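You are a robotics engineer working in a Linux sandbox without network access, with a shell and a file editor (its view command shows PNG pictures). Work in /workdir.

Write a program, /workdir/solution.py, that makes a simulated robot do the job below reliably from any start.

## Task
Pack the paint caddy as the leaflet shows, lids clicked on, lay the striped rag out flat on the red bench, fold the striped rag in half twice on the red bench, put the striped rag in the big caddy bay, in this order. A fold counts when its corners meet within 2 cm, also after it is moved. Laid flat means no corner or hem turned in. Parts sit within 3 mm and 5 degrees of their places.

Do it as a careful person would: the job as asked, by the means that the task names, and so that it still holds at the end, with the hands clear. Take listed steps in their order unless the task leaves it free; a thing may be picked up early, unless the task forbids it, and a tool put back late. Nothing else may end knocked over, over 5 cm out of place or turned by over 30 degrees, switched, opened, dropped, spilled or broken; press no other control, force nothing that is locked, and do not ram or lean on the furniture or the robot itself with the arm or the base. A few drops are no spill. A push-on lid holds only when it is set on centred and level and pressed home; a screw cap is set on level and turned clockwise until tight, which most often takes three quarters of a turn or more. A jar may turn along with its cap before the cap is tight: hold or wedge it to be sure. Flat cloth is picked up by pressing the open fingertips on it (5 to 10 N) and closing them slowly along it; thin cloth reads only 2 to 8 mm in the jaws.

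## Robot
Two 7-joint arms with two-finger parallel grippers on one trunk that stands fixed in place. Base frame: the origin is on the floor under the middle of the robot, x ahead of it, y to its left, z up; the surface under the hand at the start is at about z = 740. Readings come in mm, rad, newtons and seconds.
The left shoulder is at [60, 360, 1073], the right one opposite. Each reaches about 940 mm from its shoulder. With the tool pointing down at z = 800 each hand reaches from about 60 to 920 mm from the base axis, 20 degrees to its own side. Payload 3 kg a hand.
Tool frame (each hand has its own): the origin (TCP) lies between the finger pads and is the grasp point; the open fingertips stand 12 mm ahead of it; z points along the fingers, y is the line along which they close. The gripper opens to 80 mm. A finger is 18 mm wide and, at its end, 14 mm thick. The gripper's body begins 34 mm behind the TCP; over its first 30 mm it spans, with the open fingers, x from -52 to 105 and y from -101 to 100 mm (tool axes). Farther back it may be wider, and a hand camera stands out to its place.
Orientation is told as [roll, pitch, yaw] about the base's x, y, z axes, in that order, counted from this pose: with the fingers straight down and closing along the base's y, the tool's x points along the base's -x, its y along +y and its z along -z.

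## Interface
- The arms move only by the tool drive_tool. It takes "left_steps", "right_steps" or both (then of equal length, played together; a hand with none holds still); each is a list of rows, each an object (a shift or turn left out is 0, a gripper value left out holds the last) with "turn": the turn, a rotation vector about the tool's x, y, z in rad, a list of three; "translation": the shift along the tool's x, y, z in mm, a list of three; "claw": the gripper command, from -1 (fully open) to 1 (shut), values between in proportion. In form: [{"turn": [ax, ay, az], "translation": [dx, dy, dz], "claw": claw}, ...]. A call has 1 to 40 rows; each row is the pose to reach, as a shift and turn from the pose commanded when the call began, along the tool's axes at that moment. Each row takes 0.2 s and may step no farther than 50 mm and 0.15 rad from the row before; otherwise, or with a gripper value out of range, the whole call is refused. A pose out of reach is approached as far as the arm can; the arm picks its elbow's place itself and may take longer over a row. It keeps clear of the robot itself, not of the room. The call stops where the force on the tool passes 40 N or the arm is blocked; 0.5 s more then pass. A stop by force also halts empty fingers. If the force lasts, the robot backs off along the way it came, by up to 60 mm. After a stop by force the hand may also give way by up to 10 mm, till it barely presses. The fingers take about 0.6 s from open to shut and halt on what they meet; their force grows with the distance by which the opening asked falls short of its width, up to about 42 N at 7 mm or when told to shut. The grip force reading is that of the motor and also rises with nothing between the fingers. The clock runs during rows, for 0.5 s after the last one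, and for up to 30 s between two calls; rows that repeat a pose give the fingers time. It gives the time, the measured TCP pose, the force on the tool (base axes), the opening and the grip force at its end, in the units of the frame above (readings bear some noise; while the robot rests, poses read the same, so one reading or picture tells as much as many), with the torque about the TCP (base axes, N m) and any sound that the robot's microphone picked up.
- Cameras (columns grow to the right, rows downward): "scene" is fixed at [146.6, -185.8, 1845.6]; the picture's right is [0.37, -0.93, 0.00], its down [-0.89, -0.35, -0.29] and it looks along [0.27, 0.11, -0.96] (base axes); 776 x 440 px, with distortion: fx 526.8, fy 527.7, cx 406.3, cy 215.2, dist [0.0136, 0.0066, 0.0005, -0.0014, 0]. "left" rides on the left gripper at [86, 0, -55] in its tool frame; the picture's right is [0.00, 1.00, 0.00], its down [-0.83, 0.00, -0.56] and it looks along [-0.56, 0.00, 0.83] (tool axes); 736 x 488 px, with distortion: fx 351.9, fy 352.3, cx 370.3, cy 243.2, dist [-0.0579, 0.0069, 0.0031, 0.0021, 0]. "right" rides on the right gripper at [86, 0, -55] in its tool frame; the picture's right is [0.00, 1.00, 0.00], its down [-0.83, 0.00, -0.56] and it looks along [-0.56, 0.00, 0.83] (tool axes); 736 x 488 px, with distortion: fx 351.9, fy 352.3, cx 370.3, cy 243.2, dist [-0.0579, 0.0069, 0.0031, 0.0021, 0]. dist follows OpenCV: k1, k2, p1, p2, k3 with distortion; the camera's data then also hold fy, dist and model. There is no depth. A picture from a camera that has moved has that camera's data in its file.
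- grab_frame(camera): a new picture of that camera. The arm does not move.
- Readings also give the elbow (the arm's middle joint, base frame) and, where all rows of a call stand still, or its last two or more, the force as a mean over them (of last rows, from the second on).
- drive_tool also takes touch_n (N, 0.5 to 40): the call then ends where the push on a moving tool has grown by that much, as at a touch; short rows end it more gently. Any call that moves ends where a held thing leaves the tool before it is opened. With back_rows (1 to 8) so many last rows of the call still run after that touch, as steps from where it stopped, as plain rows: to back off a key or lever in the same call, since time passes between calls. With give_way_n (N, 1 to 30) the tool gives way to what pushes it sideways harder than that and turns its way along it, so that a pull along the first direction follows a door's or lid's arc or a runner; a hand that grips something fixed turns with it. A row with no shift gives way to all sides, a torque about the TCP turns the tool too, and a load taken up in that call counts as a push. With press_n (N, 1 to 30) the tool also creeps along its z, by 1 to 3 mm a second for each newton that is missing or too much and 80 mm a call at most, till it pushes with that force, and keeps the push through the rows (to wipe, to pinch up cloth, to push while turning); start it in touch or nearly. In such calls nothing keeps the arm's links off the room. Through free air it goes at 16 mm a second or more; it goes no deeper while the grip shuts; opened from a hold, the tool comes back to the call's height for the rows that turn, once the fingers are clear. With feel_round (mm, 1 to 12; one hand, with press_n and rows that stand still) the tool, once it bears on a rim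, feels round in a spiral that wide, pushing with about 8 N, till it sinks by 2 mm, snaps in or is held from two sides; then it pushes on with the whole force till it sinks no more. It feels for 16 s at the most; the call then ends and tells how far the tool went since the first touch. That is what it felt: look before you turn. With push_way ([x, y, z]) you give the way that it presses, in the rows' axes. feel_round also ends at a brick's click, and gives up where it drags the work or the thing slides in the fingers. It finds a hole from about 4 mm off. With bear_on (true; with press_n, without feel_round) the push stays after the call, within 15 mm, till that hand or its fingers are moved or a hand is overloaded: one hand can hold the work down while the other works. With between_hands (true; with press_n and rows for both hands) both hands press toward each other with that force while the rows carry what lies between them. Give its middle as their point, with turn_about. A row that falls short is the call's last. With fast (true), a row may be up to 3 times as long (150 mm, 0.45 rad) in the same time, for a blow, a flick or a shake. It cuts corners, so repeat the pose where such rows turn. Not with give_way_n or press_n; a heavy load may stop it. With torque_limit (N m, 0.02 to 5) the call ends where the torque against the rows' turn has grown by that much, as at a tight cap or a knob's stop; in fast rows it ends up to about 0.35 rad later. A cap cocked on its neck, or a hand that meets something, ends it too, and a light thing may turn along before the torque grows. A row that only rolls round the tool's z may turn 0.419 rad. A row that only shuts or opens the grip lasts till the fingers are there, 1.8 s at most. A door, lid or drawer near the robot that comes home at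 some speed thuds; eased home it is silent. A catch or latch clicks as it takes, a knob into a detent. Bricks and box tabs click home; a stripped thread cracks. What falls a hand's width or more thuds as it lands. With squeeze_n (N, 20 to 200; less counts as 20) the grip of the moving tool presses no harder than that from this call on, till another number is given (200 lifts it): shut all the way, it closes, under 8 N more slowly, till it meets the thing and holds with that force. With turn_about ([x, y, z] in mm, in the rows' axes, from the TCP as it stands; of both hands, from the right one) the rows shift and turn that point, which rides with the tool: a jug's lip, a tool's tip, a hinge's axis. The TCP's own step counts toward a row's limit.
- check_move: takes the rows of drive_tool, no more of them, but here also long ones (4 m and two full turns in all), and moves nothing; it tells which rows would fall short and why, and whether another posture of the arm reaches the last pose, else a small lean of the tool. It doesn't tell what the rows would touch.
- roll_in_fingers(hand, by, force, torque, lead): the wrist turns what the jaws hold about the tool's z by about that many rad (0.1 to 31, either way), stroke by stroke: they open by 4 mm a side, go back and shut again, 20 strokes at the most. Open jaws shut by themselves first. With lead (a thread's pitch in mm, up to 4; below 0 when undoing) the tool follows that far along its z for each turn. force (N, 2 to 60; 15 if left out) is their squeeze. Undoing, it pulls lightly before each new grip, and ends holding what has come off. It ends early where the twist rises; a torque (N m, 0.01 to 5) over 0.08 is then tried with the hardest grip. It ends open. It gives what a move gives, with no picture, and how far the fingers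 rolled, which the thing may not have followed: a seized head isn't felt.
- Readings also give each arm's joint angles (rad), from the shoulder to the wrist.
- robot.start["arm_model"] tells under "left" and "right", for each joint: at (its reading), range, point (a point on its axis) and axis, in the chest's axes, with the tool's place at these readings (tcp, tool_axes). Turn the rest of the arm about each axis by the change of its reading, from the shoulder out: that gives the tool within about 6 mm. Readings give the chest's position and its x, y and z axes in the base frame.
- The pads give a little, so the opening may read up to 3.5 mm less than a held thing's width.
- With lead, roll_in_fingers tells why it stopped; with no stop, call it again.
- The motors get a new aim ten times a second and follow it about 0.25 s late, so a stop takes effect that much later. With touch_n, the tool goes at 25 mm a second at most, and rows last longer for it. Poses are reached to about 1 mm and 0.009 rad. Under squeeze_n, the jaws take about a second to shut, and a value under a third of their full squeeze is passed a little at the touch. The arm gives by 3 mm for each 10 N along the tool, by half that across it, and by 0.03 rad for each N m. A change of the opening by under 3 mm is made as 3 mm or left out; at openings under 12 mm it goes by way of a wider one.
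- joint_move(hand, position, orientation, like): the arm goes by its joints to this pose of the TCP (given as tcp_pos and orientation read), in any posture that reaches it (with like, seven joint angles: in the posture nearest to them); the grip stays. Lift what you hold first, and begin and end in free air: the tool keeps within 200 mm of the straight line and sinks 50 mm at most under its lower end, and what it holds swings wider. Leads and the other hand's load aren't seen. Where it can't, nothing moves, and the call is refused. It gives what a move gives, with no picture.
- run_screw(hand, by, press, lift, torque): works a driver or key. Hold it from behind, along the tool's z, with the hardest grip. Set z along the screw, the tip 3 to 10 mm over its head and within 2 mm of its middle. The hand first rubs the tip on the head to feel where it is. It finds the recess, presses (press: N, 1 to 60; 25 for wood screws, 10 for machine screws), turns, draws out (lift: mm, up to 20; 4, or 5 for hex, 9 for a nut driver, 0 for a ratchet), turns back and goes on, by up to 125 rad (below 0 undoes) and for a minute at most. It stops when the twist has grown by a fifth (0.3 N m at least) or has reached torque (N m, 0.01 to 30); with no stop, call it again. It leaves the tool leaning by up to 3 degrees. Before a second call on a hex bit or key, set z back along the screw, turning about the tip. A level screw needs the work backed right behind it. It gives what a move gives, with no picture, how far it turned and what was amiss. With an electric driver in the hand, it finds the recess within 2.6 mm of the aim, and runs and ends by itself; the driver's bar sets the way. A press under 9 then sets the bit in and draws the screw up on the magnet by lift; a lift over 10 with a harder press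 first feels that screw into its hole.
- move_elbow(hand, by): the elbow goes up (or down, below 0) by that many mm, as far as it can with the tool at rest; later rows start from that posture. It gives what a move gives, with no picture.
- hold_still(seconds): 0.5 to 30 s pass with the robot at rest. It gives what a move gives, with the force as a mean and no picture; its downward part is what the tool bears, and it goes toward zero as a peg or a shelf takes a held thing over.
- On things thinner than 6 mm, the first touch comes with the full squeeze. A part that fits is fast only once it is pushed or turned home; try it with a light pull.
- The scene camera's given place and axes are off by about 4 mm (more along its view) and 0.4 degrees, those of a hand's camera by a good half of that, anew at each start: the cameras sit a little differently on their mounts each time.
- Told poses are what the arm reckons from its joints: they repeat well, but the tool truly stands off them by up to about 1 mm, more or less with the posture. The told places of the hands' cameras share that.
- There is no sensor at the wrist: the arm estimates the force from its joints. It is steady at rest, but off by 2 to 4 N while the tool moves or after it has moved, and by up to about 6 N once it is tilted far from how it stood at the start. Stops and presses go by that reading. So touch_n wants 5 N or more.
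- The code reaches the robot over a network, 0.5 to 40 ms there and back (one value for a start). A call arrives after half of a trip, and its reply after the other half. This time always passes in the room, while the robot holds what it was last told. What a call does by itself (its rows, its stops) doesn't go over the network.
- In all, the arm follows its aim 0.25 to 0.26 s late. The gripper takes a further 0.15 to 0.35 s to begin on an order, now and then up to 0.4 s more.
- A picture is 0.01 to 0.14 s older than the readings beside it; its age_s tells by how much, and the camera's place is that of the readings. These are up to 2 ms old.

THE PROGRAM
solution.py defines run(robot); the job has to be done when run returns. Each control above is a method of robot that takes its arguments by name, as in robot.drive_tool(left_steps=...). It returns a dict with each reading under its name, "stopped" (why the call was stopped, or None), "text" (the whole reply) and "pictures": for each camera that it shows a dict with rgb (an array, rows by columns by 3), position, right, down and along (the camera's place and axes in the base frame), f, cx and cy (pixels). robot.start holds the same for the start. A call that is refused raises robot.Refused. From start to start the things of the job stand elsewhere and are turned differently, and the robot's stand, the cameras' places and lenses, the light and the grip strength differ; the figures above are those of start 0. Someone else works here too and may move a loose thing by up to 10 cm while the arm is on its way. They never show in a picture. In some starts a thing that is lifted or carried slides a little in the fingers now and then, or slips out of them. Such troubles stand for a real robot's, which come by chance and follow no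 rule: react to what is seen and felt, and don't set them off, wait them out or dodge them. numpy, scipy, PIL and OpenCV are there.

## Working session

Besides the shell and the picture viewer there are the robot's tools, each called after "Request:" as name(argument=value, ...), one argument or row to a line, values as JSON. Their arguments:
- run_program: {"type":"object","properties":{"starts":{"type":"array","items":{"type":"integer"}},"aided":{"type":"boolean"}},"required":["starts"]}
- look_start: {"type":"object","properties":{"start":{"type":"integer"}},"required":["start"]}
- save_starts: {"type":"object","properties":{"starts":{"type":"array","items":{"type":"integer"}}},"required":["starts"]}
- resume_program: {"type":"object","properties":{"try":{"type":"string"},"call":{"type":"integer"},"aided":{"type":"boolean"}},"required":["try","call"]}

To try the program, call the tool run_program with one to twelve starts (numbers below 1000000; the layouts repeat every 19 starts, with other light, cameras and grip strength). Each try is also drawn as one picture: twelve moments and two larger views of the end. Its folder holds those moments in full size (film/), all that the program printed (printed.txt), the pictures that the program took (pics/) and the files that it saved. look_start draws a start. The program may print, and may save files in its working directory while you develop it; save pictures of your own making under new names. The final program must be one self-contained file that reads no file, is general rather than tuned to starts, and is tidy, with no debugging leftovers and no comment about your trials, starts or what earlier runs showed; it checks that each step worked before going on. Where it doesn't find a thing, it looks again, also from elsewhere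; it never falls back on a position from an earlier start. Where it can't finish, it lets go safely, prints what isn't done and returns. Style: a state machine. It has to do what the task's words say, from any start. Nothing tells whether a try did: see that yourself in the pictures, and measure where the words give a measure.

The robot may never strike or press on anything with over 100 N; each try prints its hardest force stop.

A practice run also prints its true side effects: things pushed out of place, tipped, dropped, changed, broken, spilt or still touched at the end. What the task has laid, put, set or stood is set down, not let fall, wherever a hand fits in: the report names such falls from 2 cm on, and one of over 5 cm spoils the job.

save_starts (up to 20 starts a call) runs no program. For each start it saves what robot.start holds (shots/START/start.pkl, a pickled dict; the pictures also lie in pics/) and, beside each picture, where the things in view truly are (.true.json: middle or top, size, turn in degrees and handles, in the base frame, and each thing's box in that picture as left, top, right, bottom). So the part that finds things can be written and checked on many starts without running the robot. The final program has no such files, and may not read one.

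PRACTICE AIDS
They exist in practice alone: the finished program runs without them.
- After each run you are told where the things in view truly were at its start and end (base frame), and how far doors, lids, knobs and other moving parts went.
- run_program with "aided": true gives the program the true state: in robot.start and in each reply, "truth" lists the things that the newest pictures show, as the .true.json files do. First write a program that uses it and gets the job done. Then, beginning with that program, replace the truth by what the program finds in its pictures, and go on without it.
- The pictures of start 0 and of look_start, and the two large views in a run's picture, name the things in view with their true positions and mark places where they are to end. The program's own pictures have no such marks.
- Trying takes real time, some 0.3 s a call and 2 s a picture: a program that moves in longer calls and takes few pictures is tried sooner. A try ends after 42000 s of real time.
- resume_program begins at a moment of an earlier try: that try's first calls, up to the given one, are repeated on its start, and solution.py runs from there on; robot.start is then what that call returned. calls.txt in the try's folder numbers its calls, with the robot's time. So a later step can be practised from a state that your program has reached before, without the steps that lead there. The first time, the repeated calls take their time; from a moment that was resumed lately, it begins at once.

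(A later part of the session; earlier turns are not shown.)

View /workdir/view/a.png

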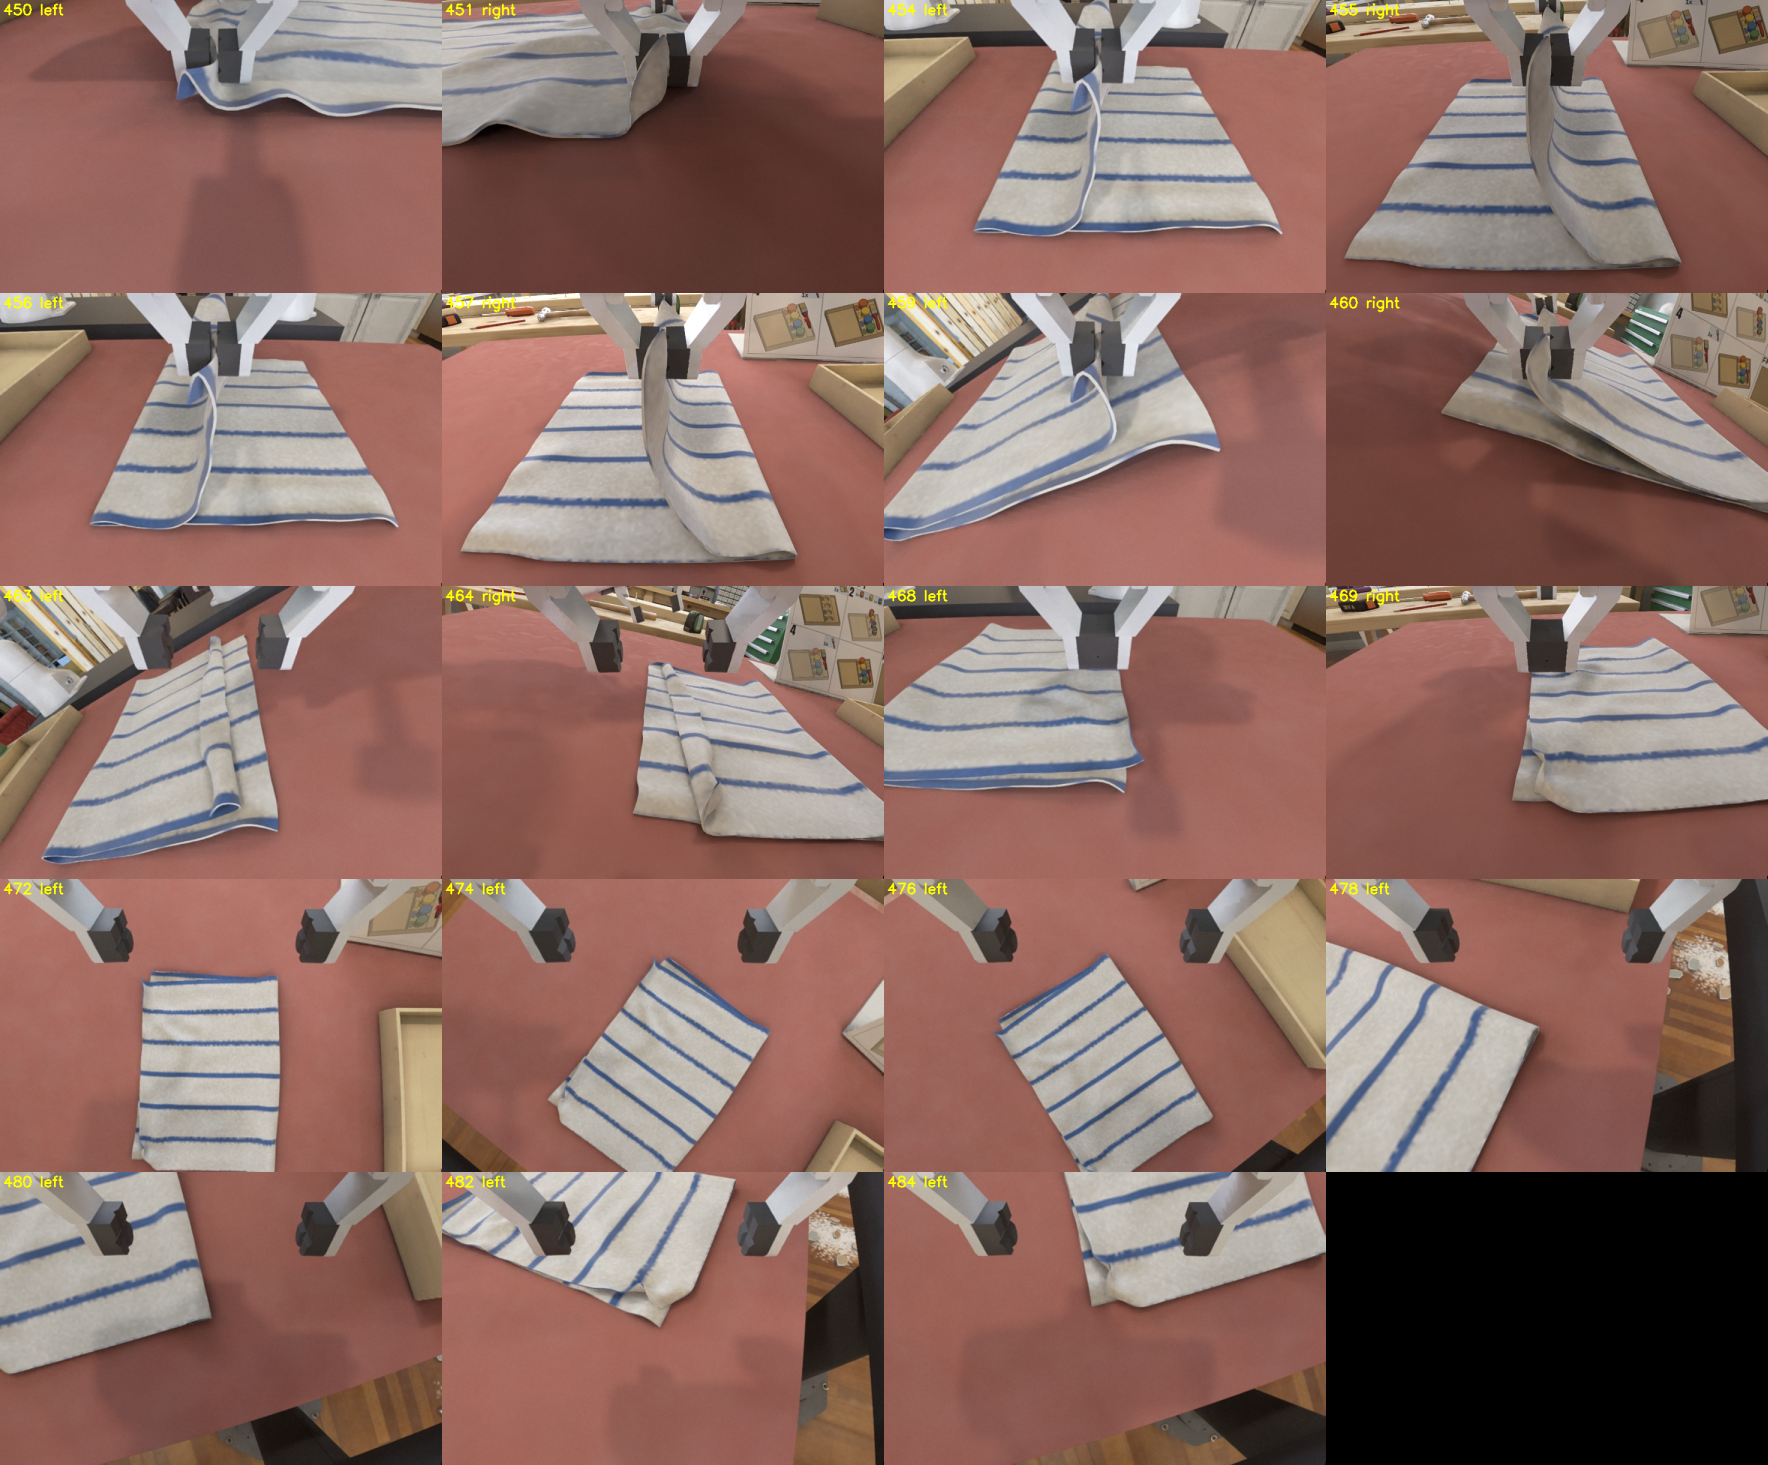

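```bash
cd /workdir; ls; wc -l parts/*.py; ls runs | tail -15
```

```text
data
dev
parts
pics
runs
shots
solution.py
start0
view
   234 parts/10_motion.py
   531 parts/20_sight.py
   280 parts/30_cell.py
   601 parts/40_pack.py
   155 parts/45_cloth.py
   620 parts/50_rag.py
    54 parts/90_main.py
  2475 total
033_start96
033_start97
033_start98
034_start104
034_start114
034_start117
034_start119
034_start120
034_start122
034_start125
034_start127
034_start130
034_start78
034_start91
034_start96
```

```bash
cd /workdir; cat parts/50_rag.py | sed -n 1,420p
```

```text
# ---------------------------------------------------------------- handling the rag
# Work with both hands is planned in a frame that has the left hand on its +y side. A lane is such a frame on
# free bench; a path lists (distance still to go along its x, height of the hands, roll of the hands).

PINCH_Z, CLEAR_Z = BENCH_Z + 19, BENCH_Z + 290
PINCH_FORCE, HEM_OPENING = 8.0, 40.0
TRAIL_PATH = [(550, 1255, 0), (490, 1230, 0), (90, 830, 0), (0, 800, 0)]
SPAN_PATH = [(300, 1020, 0), (280, 990, 0), (80, 800, 0), (0, 765, 0)]
# The cloth keeps a sharp bend, so the hands let a hem go while they still hold it up, rolled in line with it.
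HEM_Z, HEM_ROLL = BENCH_Z + 56, 0.6
HEM_EXIT = (-26, HEM_Z + 60, HEM_ROLL)
# Into the bay: (y in the caddy's frame, height, roll of the hand).
STOW_PATH = [(289, 762, 0.0), (239, 790, -0.25), (184, 815, -0.45), (114, 815, -0.45), (56, 790, -0.25),
             (8, 774, -0.3)]
SPREAD_PATH = [(330, BENCH_Z + 305, 0), (285, BENCH_Z + 275, 0), (90, HEM_Z + 20, 0.3), (10, HEM_Z, HEM_ROLL)]
# By the number of folds made: the least and the most that the outline's sides may measure along x and y.
NEAT_SIZES = np.array([[(416, 278), (446, 306)], [(283, 206), (309, 228)], [(138, 205), (166, 232)]])
# For either fold: the fingers' distance from the sides, the hands' tilts to try, and the aim's offset.
FOLD_INSETS, FOLD_TILTS, FOLD_OFFSETS = (32.0, 25.0), ((0.02, 0.04), (0.045, 0.06, 0.08)), ((6.0, -8.0), (9.0, 4.0))
FOLD_OPENING, FOLD_HOLD = 46.0, 36.0
STOW_HOLD, STOW_OPENING, STOW_TILT = 18.0, 32.0, 0.11


def first_of(choices):
    return next(filter(None, choices), {})


def pair(gap, lean=0.0):
    """Both hands back to back on a frame's y axis, closing along its x."""
    return {hand: (np.array([0, SIDE[hand] * gap / 2, 0]), attitude(-SIDE[hand] * math.pi / 2, -lean)) for hand in HANDS}


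def alone(hand, roll=0.0):
    """One hand at a frame's origin, closing along its y."""
    return {hand: (np.zeros(3), attitude(0.0, 0.0, roll))}


def shifted(poses, frame, shift):
    """Poses of hands, given in a frame and shifted in it, in the base frame."""
    return {hand: (placed(frame, place + shift), turned(UP * frame[2]) @ axes) for hand, (place, axes) in poses.items()}


def leeway(place):
    """How far a hand may lean to gain reach; the higher it is, the farther."""
    return np.interp(place[2] - BENCH_Z, (28, 38, 55, 190, 310, 400), (0.0, 0.2, 0.3, 0.45, 0.55, 0.95))


def eased(hand, place, axes):
    """Above the bench, a hand leans away from its shoulder, or toward it, if it needs to for its reach."""
    hinge = unit(np.cross(place - SHOULDER[hand], UP))
    for _ in range(round(leeway(place) / 0.025)):
        span = stretch(hand, place, axes)
        axes = turned(0.025 * np.sign(span - np.clip(span, WRIST_NEAR + 10, WRIST_FAR - 10)) * hinge) @ axes
    return place, axes


def tilted(poses, inward, angle):
    """Poses at an edge of the cloth, rolled so that the outer finger, which has none under it, nears the bench."""
    return {hand: (place, turned(angle * np.cross(at(inward, 0), UP)) @ axes) for hand, (place, axes) in poses.items()}


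def widened(grips, gain):
    return {hand: (place + (0, SIDE[hand] * gain / 2, 0), axes) for hand, (place, axes) in grips.items()}


def along(grips, lane, way, path):
    """The stations of hands that follow a path on a lane, this way along its x."""
    return [shifted({hand: (place, turned([0, way * roll, 0]) @ axes) for hand, (place, axes) in grips.items()},
                    lane, (-way * togo, 0, z)) for togo, z, roll in path]


def fold_path(half, roll):
    """Over a crease and down at a slant, so that the flap hangs straight; only the last bit draws it taut."""
    slant = [(togo, BENCH_Z + togo - 10, share * roll) for togo, share in ((half, 0), (0.62 * half, 0), (56, 0.6))]
    return [(1.5 * half, BENCH_Z + 0.8 * half, 0), *slant, (21, BENCH_Z + 38, roll)]


def last_roll(grips, lane):
    """How far the wrists can roll as the hands end a fold on this lane."""
    for roll in (0.5, 0.4, 0.3, 0.2):
        poses = along(grips, lane, -1, [(-9, BENCH_Z + 46, roll)])[0]
        if all(wrist_bend(hand, *pose) > LEAST_BEND for hand, pose in poses.items()):
            break
    return roll


class Folder:
    """The states that lay the rag out flat, fold it twice and put it in the big bay."""

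    def __init__(self, site):
        self.site, self.arms = site, site.arms
        self.spot = self.outline = self.corners = self.yaw = None
        self.tips, self.strokes = [], []
        self.held_at, self.smoothed = np.zeros(2), 0
        self.hangs = self.short_hangs = self.misses = self.spreads = self.slides = self.folds = self.done = 0

    # -- looking

    def blanked(self, hand, view):
        """A hand's picture without the caddy, the leaflet and the other arm."""
        self.site.hide_caddy(view)
        self.site.hide_leaflet(view)
        place, axes = self.arms.pose(OTHER[hand])
        hull = place + HAND_HULL @ axes.T
        view.hide(hull)
        view.hide(np.vstack([hull[-4:], hull[-4:] - hull[-4:].mean(axis=0) + self.arms.reading[OTHER[hand] + "_elbow"]]))
        return view

    def see(self, hand, spot, distance):
        """The rag's outline near a spot; where part of it is out of sight, the hand looks again from elsewhere."""
        views = []
        for yaw in (0.0, 0.6, -0.6):
            target = at(spot + 0.2 * distance * heading(yaw), BENCH_Z)
            views.append(self.blanked(hand, self.site.look_at(hand, target, distance, attitude(yaw, 0.5))))
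            self.outline = rag_on_bench(self.site, views)
            spot = self.spot = self.outline.middle
            if self.site.busy or not self.outline.cut.any():
                break
        return self.outline

    # -- planning and moving

    def can_pinch(self, poses):
        points = self.site.obstacles()
        return all(in_reach(hand, place, axes, 4) and clearance(place, axes, 46, points) > 2
                   for hand, (place, axes) in poses.items())

    def pinch_pose(self, hand, spot, yaw, leans=(0.0, 0.15, -0.15, 0.3, -0.3, -0.45)):
        """A hand and its pose for a pinch at a spot, with the first of these leans that will do; else nothing."""
        choices = ({hand: (at(spot, PINCH_Z), attitude(yaw, -lean))} for lean in leans)
        return first_of(filter(self.can_pinch, choices))

    def fold_poses(self, frame, length):
        """Poses for both hands near the ends of an edge that lies on a frame's y axis and faces its x, or None."""
        poses = {}
        for hand in HANDS:
            spot = placed(frame, (FOLD_OPENING / 2 - FOLD_HOLD, SIDE[hand] * (length / 2 - FOLD_INSETS[self.folds])))
            leans = (0.27, 0.35, 0.15, 0.05) if hand == "right" else (0.2, 0.3) if self.folds else (0.2, 0.1, 0.0)
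            poses.update(self.pinch_pose(hand, spot, frame[2] - SIDE[hand] * math.pi / 2, leans))
        return poses if len(poses) == 2 else None

    def lane(self, footprint, stations, later, yaws, spots=None):
        """The cost of the best frame, if any, where a footprint lies free and the hands reach; and that frame.

        Room for the stations of later work, the first of the yaws and a place in line with the bay are preferred.
        """
        site = self.site
        spots = Grid(site.bench, 640, 10.0).xy.reshape(-1, 2) if spots is None else spots
        spots = np.pad(spots[site.room(spots) > 0], ((0, 0), (0, 1)))
        best, least = None, np.inf
        for yaw in yaws:
            turn = np.array([0, 0, yaw])
            covered = spots[:, None, :2] + placed(turn, footprint)
            margins = [site.room(covered).min(axis=1) - 2]
            for hand, (place, axes) in [pose for poses in stations + later for pose in shifted(poses, turn, 0).items()]:
                span = stretch(hand, spots + place, axes)
                room = site.above_furniture(spots[:, None] + place + HAND_HULL @ axes.T).min(axis=1)
                reach = np.minimum(WRIST_FAR - 4 - span, span - WRIST_NEAR - 15) + 145 * leeway(place)
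                bend = 30 + 150 * (wrist_bend(hand, spots + place, axes) - LEAST_BEND)
                margins.append(np.min([reach, room - 2, bend], axis=0))
            cost = np.exp(-np.maximum(margins + 2 * margins[:1], -200) / 20).sum(axis=0) + 0.6 * abs(yaw - yaws[0])
            cost += abs(within(site.caddy, covered.mean(axis=1))[:, 0]) / 500 + 3 * np.less(margins, 0).sum(axis=0)
            cost[np.min(margins[:1 + sum(map(len, stations))], axis=0) < 0] = np.inf
            if cost.min(initial=np.inf) < least:
                best, least = np.array([*spots[cost.argmin(), :2], yaw]), cost.min()
        return least, best

    def follow(self, stations, **options):
        return self.arms.travel({hand: [eased(hand, *poses[hand]) for poses in stations]
                                 for hand in stations[0]}, **options)

    def closing_in(self, frame, gap, lean):
        """Stations high over a frame that take the hands from side by side to close together on its y axis."""
        return [shifted(pair(gap + share * (320 - gap), lean), subframe(frame, 0, 0, -share * frame[2]), (0, 0, CLEAR_Z))
                for share in (1.0, 0.75, 0.5, 0.25, 0.0)]

    def approach(self, poses, opening):
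        routes = {hand: self.site.way(hand, place + 90 * UP, axes) for hand, (place, axes) in poses.items()}
        self.arms.travel(routes, opening=opening)

    def close_in(self, frame, gap, lean, opening):
        stations = self.closing_in(frame, gap, lean)
        self.arms.travel({hand: self.site.way(hand, *pose) for hand, pose in stations[0].items()}, opening=opening)
        self.follow(stations[1:])

    def pinch(self, poses, opening, anchor=(0, 0), check=True):
        """Press the open fingertips on the cloth and close them; a finger on the anchor's side stays where it is."""
        arms = self.arms
        self.follow([shifted(poses, np.zeros(3), 22 * UP)], opening=opening)
        self.follow([poses], touch_n=10)
        arms.jaws(list(poses), [opening] * 3, press_n=PINCH_FORCE)
        gaps = [opening] * 3 + [*np.linspace(opening, 13, int(opening / 6)), 0, 0, 0, 0]
        lagging = [opening, *gaps[:-4], 6, 6, 6]
        self.site.busy += list(poses)
        arms.play({hand: [(arms.aim[hand][0] + at(anchor, 0) * (opening - lag) / 2, axes, gap)
                          for gap, lag in zip(gaps if any(anchor) else gaps[:-2], lagging)]
                   for hand, (_, axes) in poses.items()}, press_n=PINCH_FORCE)
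        if check:
            self.check_hold()

    def holds(self, hand):
        return 0.7 < self.arms.width(hand) < 25

    def check_hold(self):
        for hand in self.site.busy:
            if not self.holds(hand):
                raise Setback(f"the rag is not in the {hand} hand")

    def grips(self, frame):
        """The poses of the hands that hold the rag, in a frame and without their height."""
        return {hand: (at(within(frame, place), 0), turned(-UP * frame[2]) @ axes)
                for hand, (place, axes) in self.arms.aim.items() if hand in self.site.busy}

    def drape(self, frame, ways, path, size, yaws, rise, later=lambda way: [], span=None):
        """Lift the rag off a frame, turn with it to a free lane, and lay it down along that; gives the lane.

        The lane also suits the stations of later work. With a span, the hands draw the held edge taut first.
        """
        arms, hands = self.arms, self.site.busy
        grips = self.grips(frame)
        slack = span - norm(grips["left"][0] - grips["right"][0]) if span else 0.0
        plans = []
        for rank, way in enumerate(ways):
            footprint = border(size[0] / 2, size[1] / 2, 9) + (way * (20 - size[0] / 2), 0)
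            stations = along(widened(grips, slack), np.zeros(3), way, path + ([HEM_EXIT] if span else []))
            cost, lane = self.lane(footprint, stations, later(way), yaws)
            plans.append((cost + 12 * rank, way, lane, footprint))
        _, way, lane, footprint = min(plans, key=lambda plan: plan[0])
        if lane is None:
            raise Setback("there is no room for the rag on the bench")
        self.spot, self.held_at = placed(lane, footprint.mean(axis=0)), lane[:2]
        start = along(grips, lane, way, path)[0]
        before, after = (angles(hands[0], *poses[hands[0]])[0][0] for poses in (arms.aim, start))
        change = subframe(lane, -way * path[0][0], 0) - frame
        change[2] = after - before + wrap(change[2] - after + before)
        self.follow([shifted(grips, frame + share * change, (0, 0, rise + share * (path[0][1] - rise)))
                     for share in np.arange(6) / 6] + [start], speed=180)
        self.check_hold()
        if span:
            grips = widened(grips, self.pull_taut(slack))
        self.follow(along(grips, lane, way, path[1:]), speed=140)
        self.check_hold()
        return lane

    def pull_taut(self, slack):
        """Draw the hands apart till the edge between them is straight; tells by how much."""
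        arms = self.arms
        before = arms.aim["left"][0] - arms.aim["right"][0]

        def spread(by, **options):
            return self.follow([{hand: (place + SIDE[hand] * unit(before) * by / 2, axes)
                                 for hand, (place, axes) in arms.aim.items()}], **options)

        spread(-8)
        if not spread(max(slack, 0) + 42, speed=10, touch_n=5):
            raise Setback("the rag's edge does not come taut")
        spread(-6)
        return max(norm(arms.aim["left"][0] - arms.aim["right"][0]) - norm(before), 0.0)

    def let_go(self, opening=40, exits=((0, 0, 90),), keep=()):
        arms, hands = self.arms, [hand for hand in self.site.busy if hand not in keep]
        self.site.busy = list(keep)
        arms.jaws(hands, [opening])
        self.follow([{hand: (arms.aim[hand][0] + step, arms.aim[hand][1]) for hand in hands} for step in exits], speed=90)

    def set_aside(self):
        """Put the rag down on free bench from the one hand that holds it."""
        place = self.arms.aim[self.site.busy[0]][0]
        height = max(place[2], BENCH_Z + 240)
        path = [(60, height, 0), (0, BENCH_Z + 45, 0)]
        self.drape(at(place, 0), [-1], path, (260, 400), (0.0, -0.5, 0.5), height)
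        self.let_go(JAW)

    # -- seeing how far the work has come

    def read_rag(self):
        """See how the rag lies, and go on from there."""
        site = self.site
        site.clutter = np.zeros((0, 3))
        if self.spot is None:
            if self.hangs and self.part_in_bay() is not None:
                return State.CHECK_BAY
            views = [self.blanked(hand, view) for hand, view in zip(HANDS, site.overview(self.hangs + 1))]
            self.spot = rag_on_bench(site, views).middle
        self.see("left", self.spot, (470, 340, 290)[self.folds])
        site.retreat()
        neat, hems = self.is_neat(), self.outline.hems(self.held_at)
        share = self.outline.area / (RAG_LONG * RAG_SHORT)
        if hems and share > 0.85 and self.smoothed < (1 if neat else 2):
            self.strokes = self.outline.wanting(*hems[0], corners=not self.smoothed)
            return State.SMOOTH_RAG
        if neat:
            self.done = self.folds + 1
            return (State.FOLD_ONCE, State.FOLD_TWICE, State.STOW_RAG)[self.folds]
        return self.begin_anew(hems)

    def begin_anew(self, hems):
        """Spread the rag by a long edge if one lies open; else hang it, if it is folded near a loose corner."""
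        self.tips = sorted(self.outline.tips(), key=lambda tip: norm(tip - self.corners[3]))[:1] if self.folds else []
        self.short_hangs, self.done, self.folds = 2 * (self.folds == 2), 0, 0
        return State.SPREAD_RAG if self.spreads < 4 and self.take_edge(hems) else State.HANG_RAG

    def is_neat(self):
        """Whether the outline is the oblong that the folds made so far should give."""
        self.corners = self.outline.corners(self.yaw if self.folds else None)
        sides, (least, most) = side_lengths(self.corners), NEAT_SIZES[self.folds]
        return ((least < sides.min(axis=1)).all() and (sides.max(axis=1) < most).all()
                and self.outline.gaps(self.corners).max() < 17 and self.outline.area > 0.97 * sides.mean(axis=1).prod())

    def part_in_bay(self):
        """Look into the big bay; gives the middle of what lies in it of the rag, if anything does."""
        site = self.site
        view = site.find_caddy_from_above()
        try:
            self.outline = rag_in_bay(site, view)
        except Setback:
            return None
        cells = self.outline.grid.xy
        inside = self.outline.mask & (abs(within(site.caddy, cells) - BAY_MIDDLE) < BAY_HALF).all(axis=-1)
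        depth = ndimage.distance_transform_edt(inside) * self.outline.grid.cell
        return cells[depth > 0.9 * depth.max()].mean(axis=0) if depth.max() > 20 else None

    # -- laying it flat

    def take_edge(self, hems):
        """Pinch both ends of the first of these long edges that is in reach; false if none is."""
        for right, left, way in hems[:2]:
            yaw, poses = between(right, left)[2], {}
            for hand, tip in (("left", left), ("right", right)):
                spot, square = tip + 20 * self.outline.inward(tip), yaw - SIDE[hand] * math.pi / 2
                poses.update(first_of(self.pinch_pose(hand, spot, square + spin) for spin in (0.0, -0.3, 0.3, -0.6)))
            if len(poses) == 2:
                self.spreads, inward = self.spreads + 1, -way * heading(yaw)
                self.approach(poses, 44)
                self.pinch(tilted(poses, inward, 0.02), 44, 0.4 * inward)
                return True
        return False

    def tip_grip(self, tips, depth):
        """A hand and its pose for pinching the rag this far from one of its tips, and the way that tip points."""
        for hand in HANDS:
            for tip in tips:
                outward = bearing(-self.outline.inward(tip))
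                place = at(tip - depth * heading(outward), PINCH_Z)
                choices = itertools.product((0.2, LEAST_BEND), (0.0, -0.15, 0.15, -0.3, 0.3), (-1, -3, 1, 3, -2, 2))
                for bend, lean, spin in choices:
                    poses = {hand: (place, attitude(outward + spin * math.pi / 4, lean))}
                    if wrist_bend(hand, *poses[hand]) > bend and self.can_pinch(poses):
                        return hand, poses, outward
        raise Setback("the rag is out of reach")

    def hang_rag(self):
        """Lift the rag and trail it onto the bench: what hangs lowest, and lies last, is a corner.

        A tip is taken with a narrow pinch, and with a wide one after a miss. Where layers cling together,
        so that the rag hangs short, a narrow pinch well inside takes the top one alone.
        """
        site, arms = self.site, self.arms
        self.hangs, self.spreads = self.hangs + 1, 0
        depth, opening = (85, 40) if self.short_hangs % 3 == 2 else (55, 60) if self.misses % 2 else (19, 40)
        hand, poses, outward = self.tip_grip([*self.tips, *np.roll(self.outline.tips(), -(self.hangs // 3), axis=0)], depth)
        place, axes = poses[hand]
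        site.go(hand, place + 100 * UP, axes, opening=opening)
        self.misses += 1
        self.pinch(poses, opening)
        self.misses = 0
        if hand == "right":
            self.set_aside()
            return State.READ_RAG
        facing = np.clip(wrap(bearing(axes[:, 1]) - outward + 0.8) - 0.8, -2.6, 0.9)
        frame = at(place, bearing(axes[:, 1]) - facing)
        tail = {h: (np.array([-450, 0, PINCH_Z]), attitude(-math.pi / 2 * (h == "left"))) for h in HANDS}
        lane = self.drape(frame, [1], TRAIL_PATH, (500, 200), np.radians([90, 75, 105, 60, 120]), BENCH_Z + 170,
                          lambda way: [tail])
        outline = self.see("right", placed(lane, (-370, 0)), 380)
        self.tips = outline.points[[within(lane, outline.points)[:, 0].argmin()]]
        if norm(self.tips[0] - lane[:2]) > 375:
            self.short_hangs = 0
            return State.SPAN_RAG
        self.short_hangs += 1
        arms.move(hand, at(arms.aim[hand][0], BENCH_Z + 40))
        self.let_go(JAW)
        return State.HANG_RAG

    def span_rag(self):
        """Hold the rag by two opposite corners and lay it down: the other two then point away from the hands."""
        arms, outline, tip = self.arms, self.outline, self.tips[0]
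        axis = unit(arms.aim["left"][0][:2] - tip)
        stripes = outline.stripes(tip + 50 * axis, 70)
        way = math.copysign(1, wrap(bearing(stripes) - bearing(axis), math.pi))
        inward = outline.inward(tip)
        poses = self.pinch_pose("right", tip + 20 * inward, bearing(inward) + way * 0.7)
        if not poses:
            arms.move("left", at(arms.aim["left"][0], BENCH_Z + 40))
            self.let_go(JAW)
            return State.HANG_RAG
        self.approach(poses, 40)
        self.pinch(poses, 40)
        frame = between(arms.aim["right"][0], arms.aim["left"][0])
        ends = [shifted(pair(410), np.array([-way * 110, -side * 75, side * way * 0.58]), UP * PINCH_Z) for side in (1, -1)]
        self.drape(frame, [way], SPAN_PATH, (250, 540), np.radians([0, 12, -12, 24, -24, -36]), BENCH_Z + 200,
                   lambda _: ends)
        self.let_go(60)
        return State.READ_RAG

    def spread_rag(self):
        """Held by the two corners of a long edge, the rag hangs open and can be laid out."""
        def folding(way):
            middle = np.array([way * (20 - RAG_SHORT / 2), 0, 0])
            return (along(pair(240, 0.1), middle - UP * math.pi / 2, -1, [(200, PINCH_Z, 0)])
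                    + along(pair(175, 0.27), middle, -1, [(-155, HEM_Z, 0.4)]))

        frame = between(self.arms.aim["right"][0], self.arms.aim["left"][0])
        lane = self.drape(frame, [1, -1], SPREAD_PATH, (RAG_SHORT + 10, RAG_LONG + 90),
                          np.radians([0, 6, -6, 14, 22, 30]), BENCH_Z + 220, folding, RAG_LONG - 34)
        self.let_hem_go(unit(lane[:2] - self.spot))
        self.site.retreat()
        self.smoothed = 0
```

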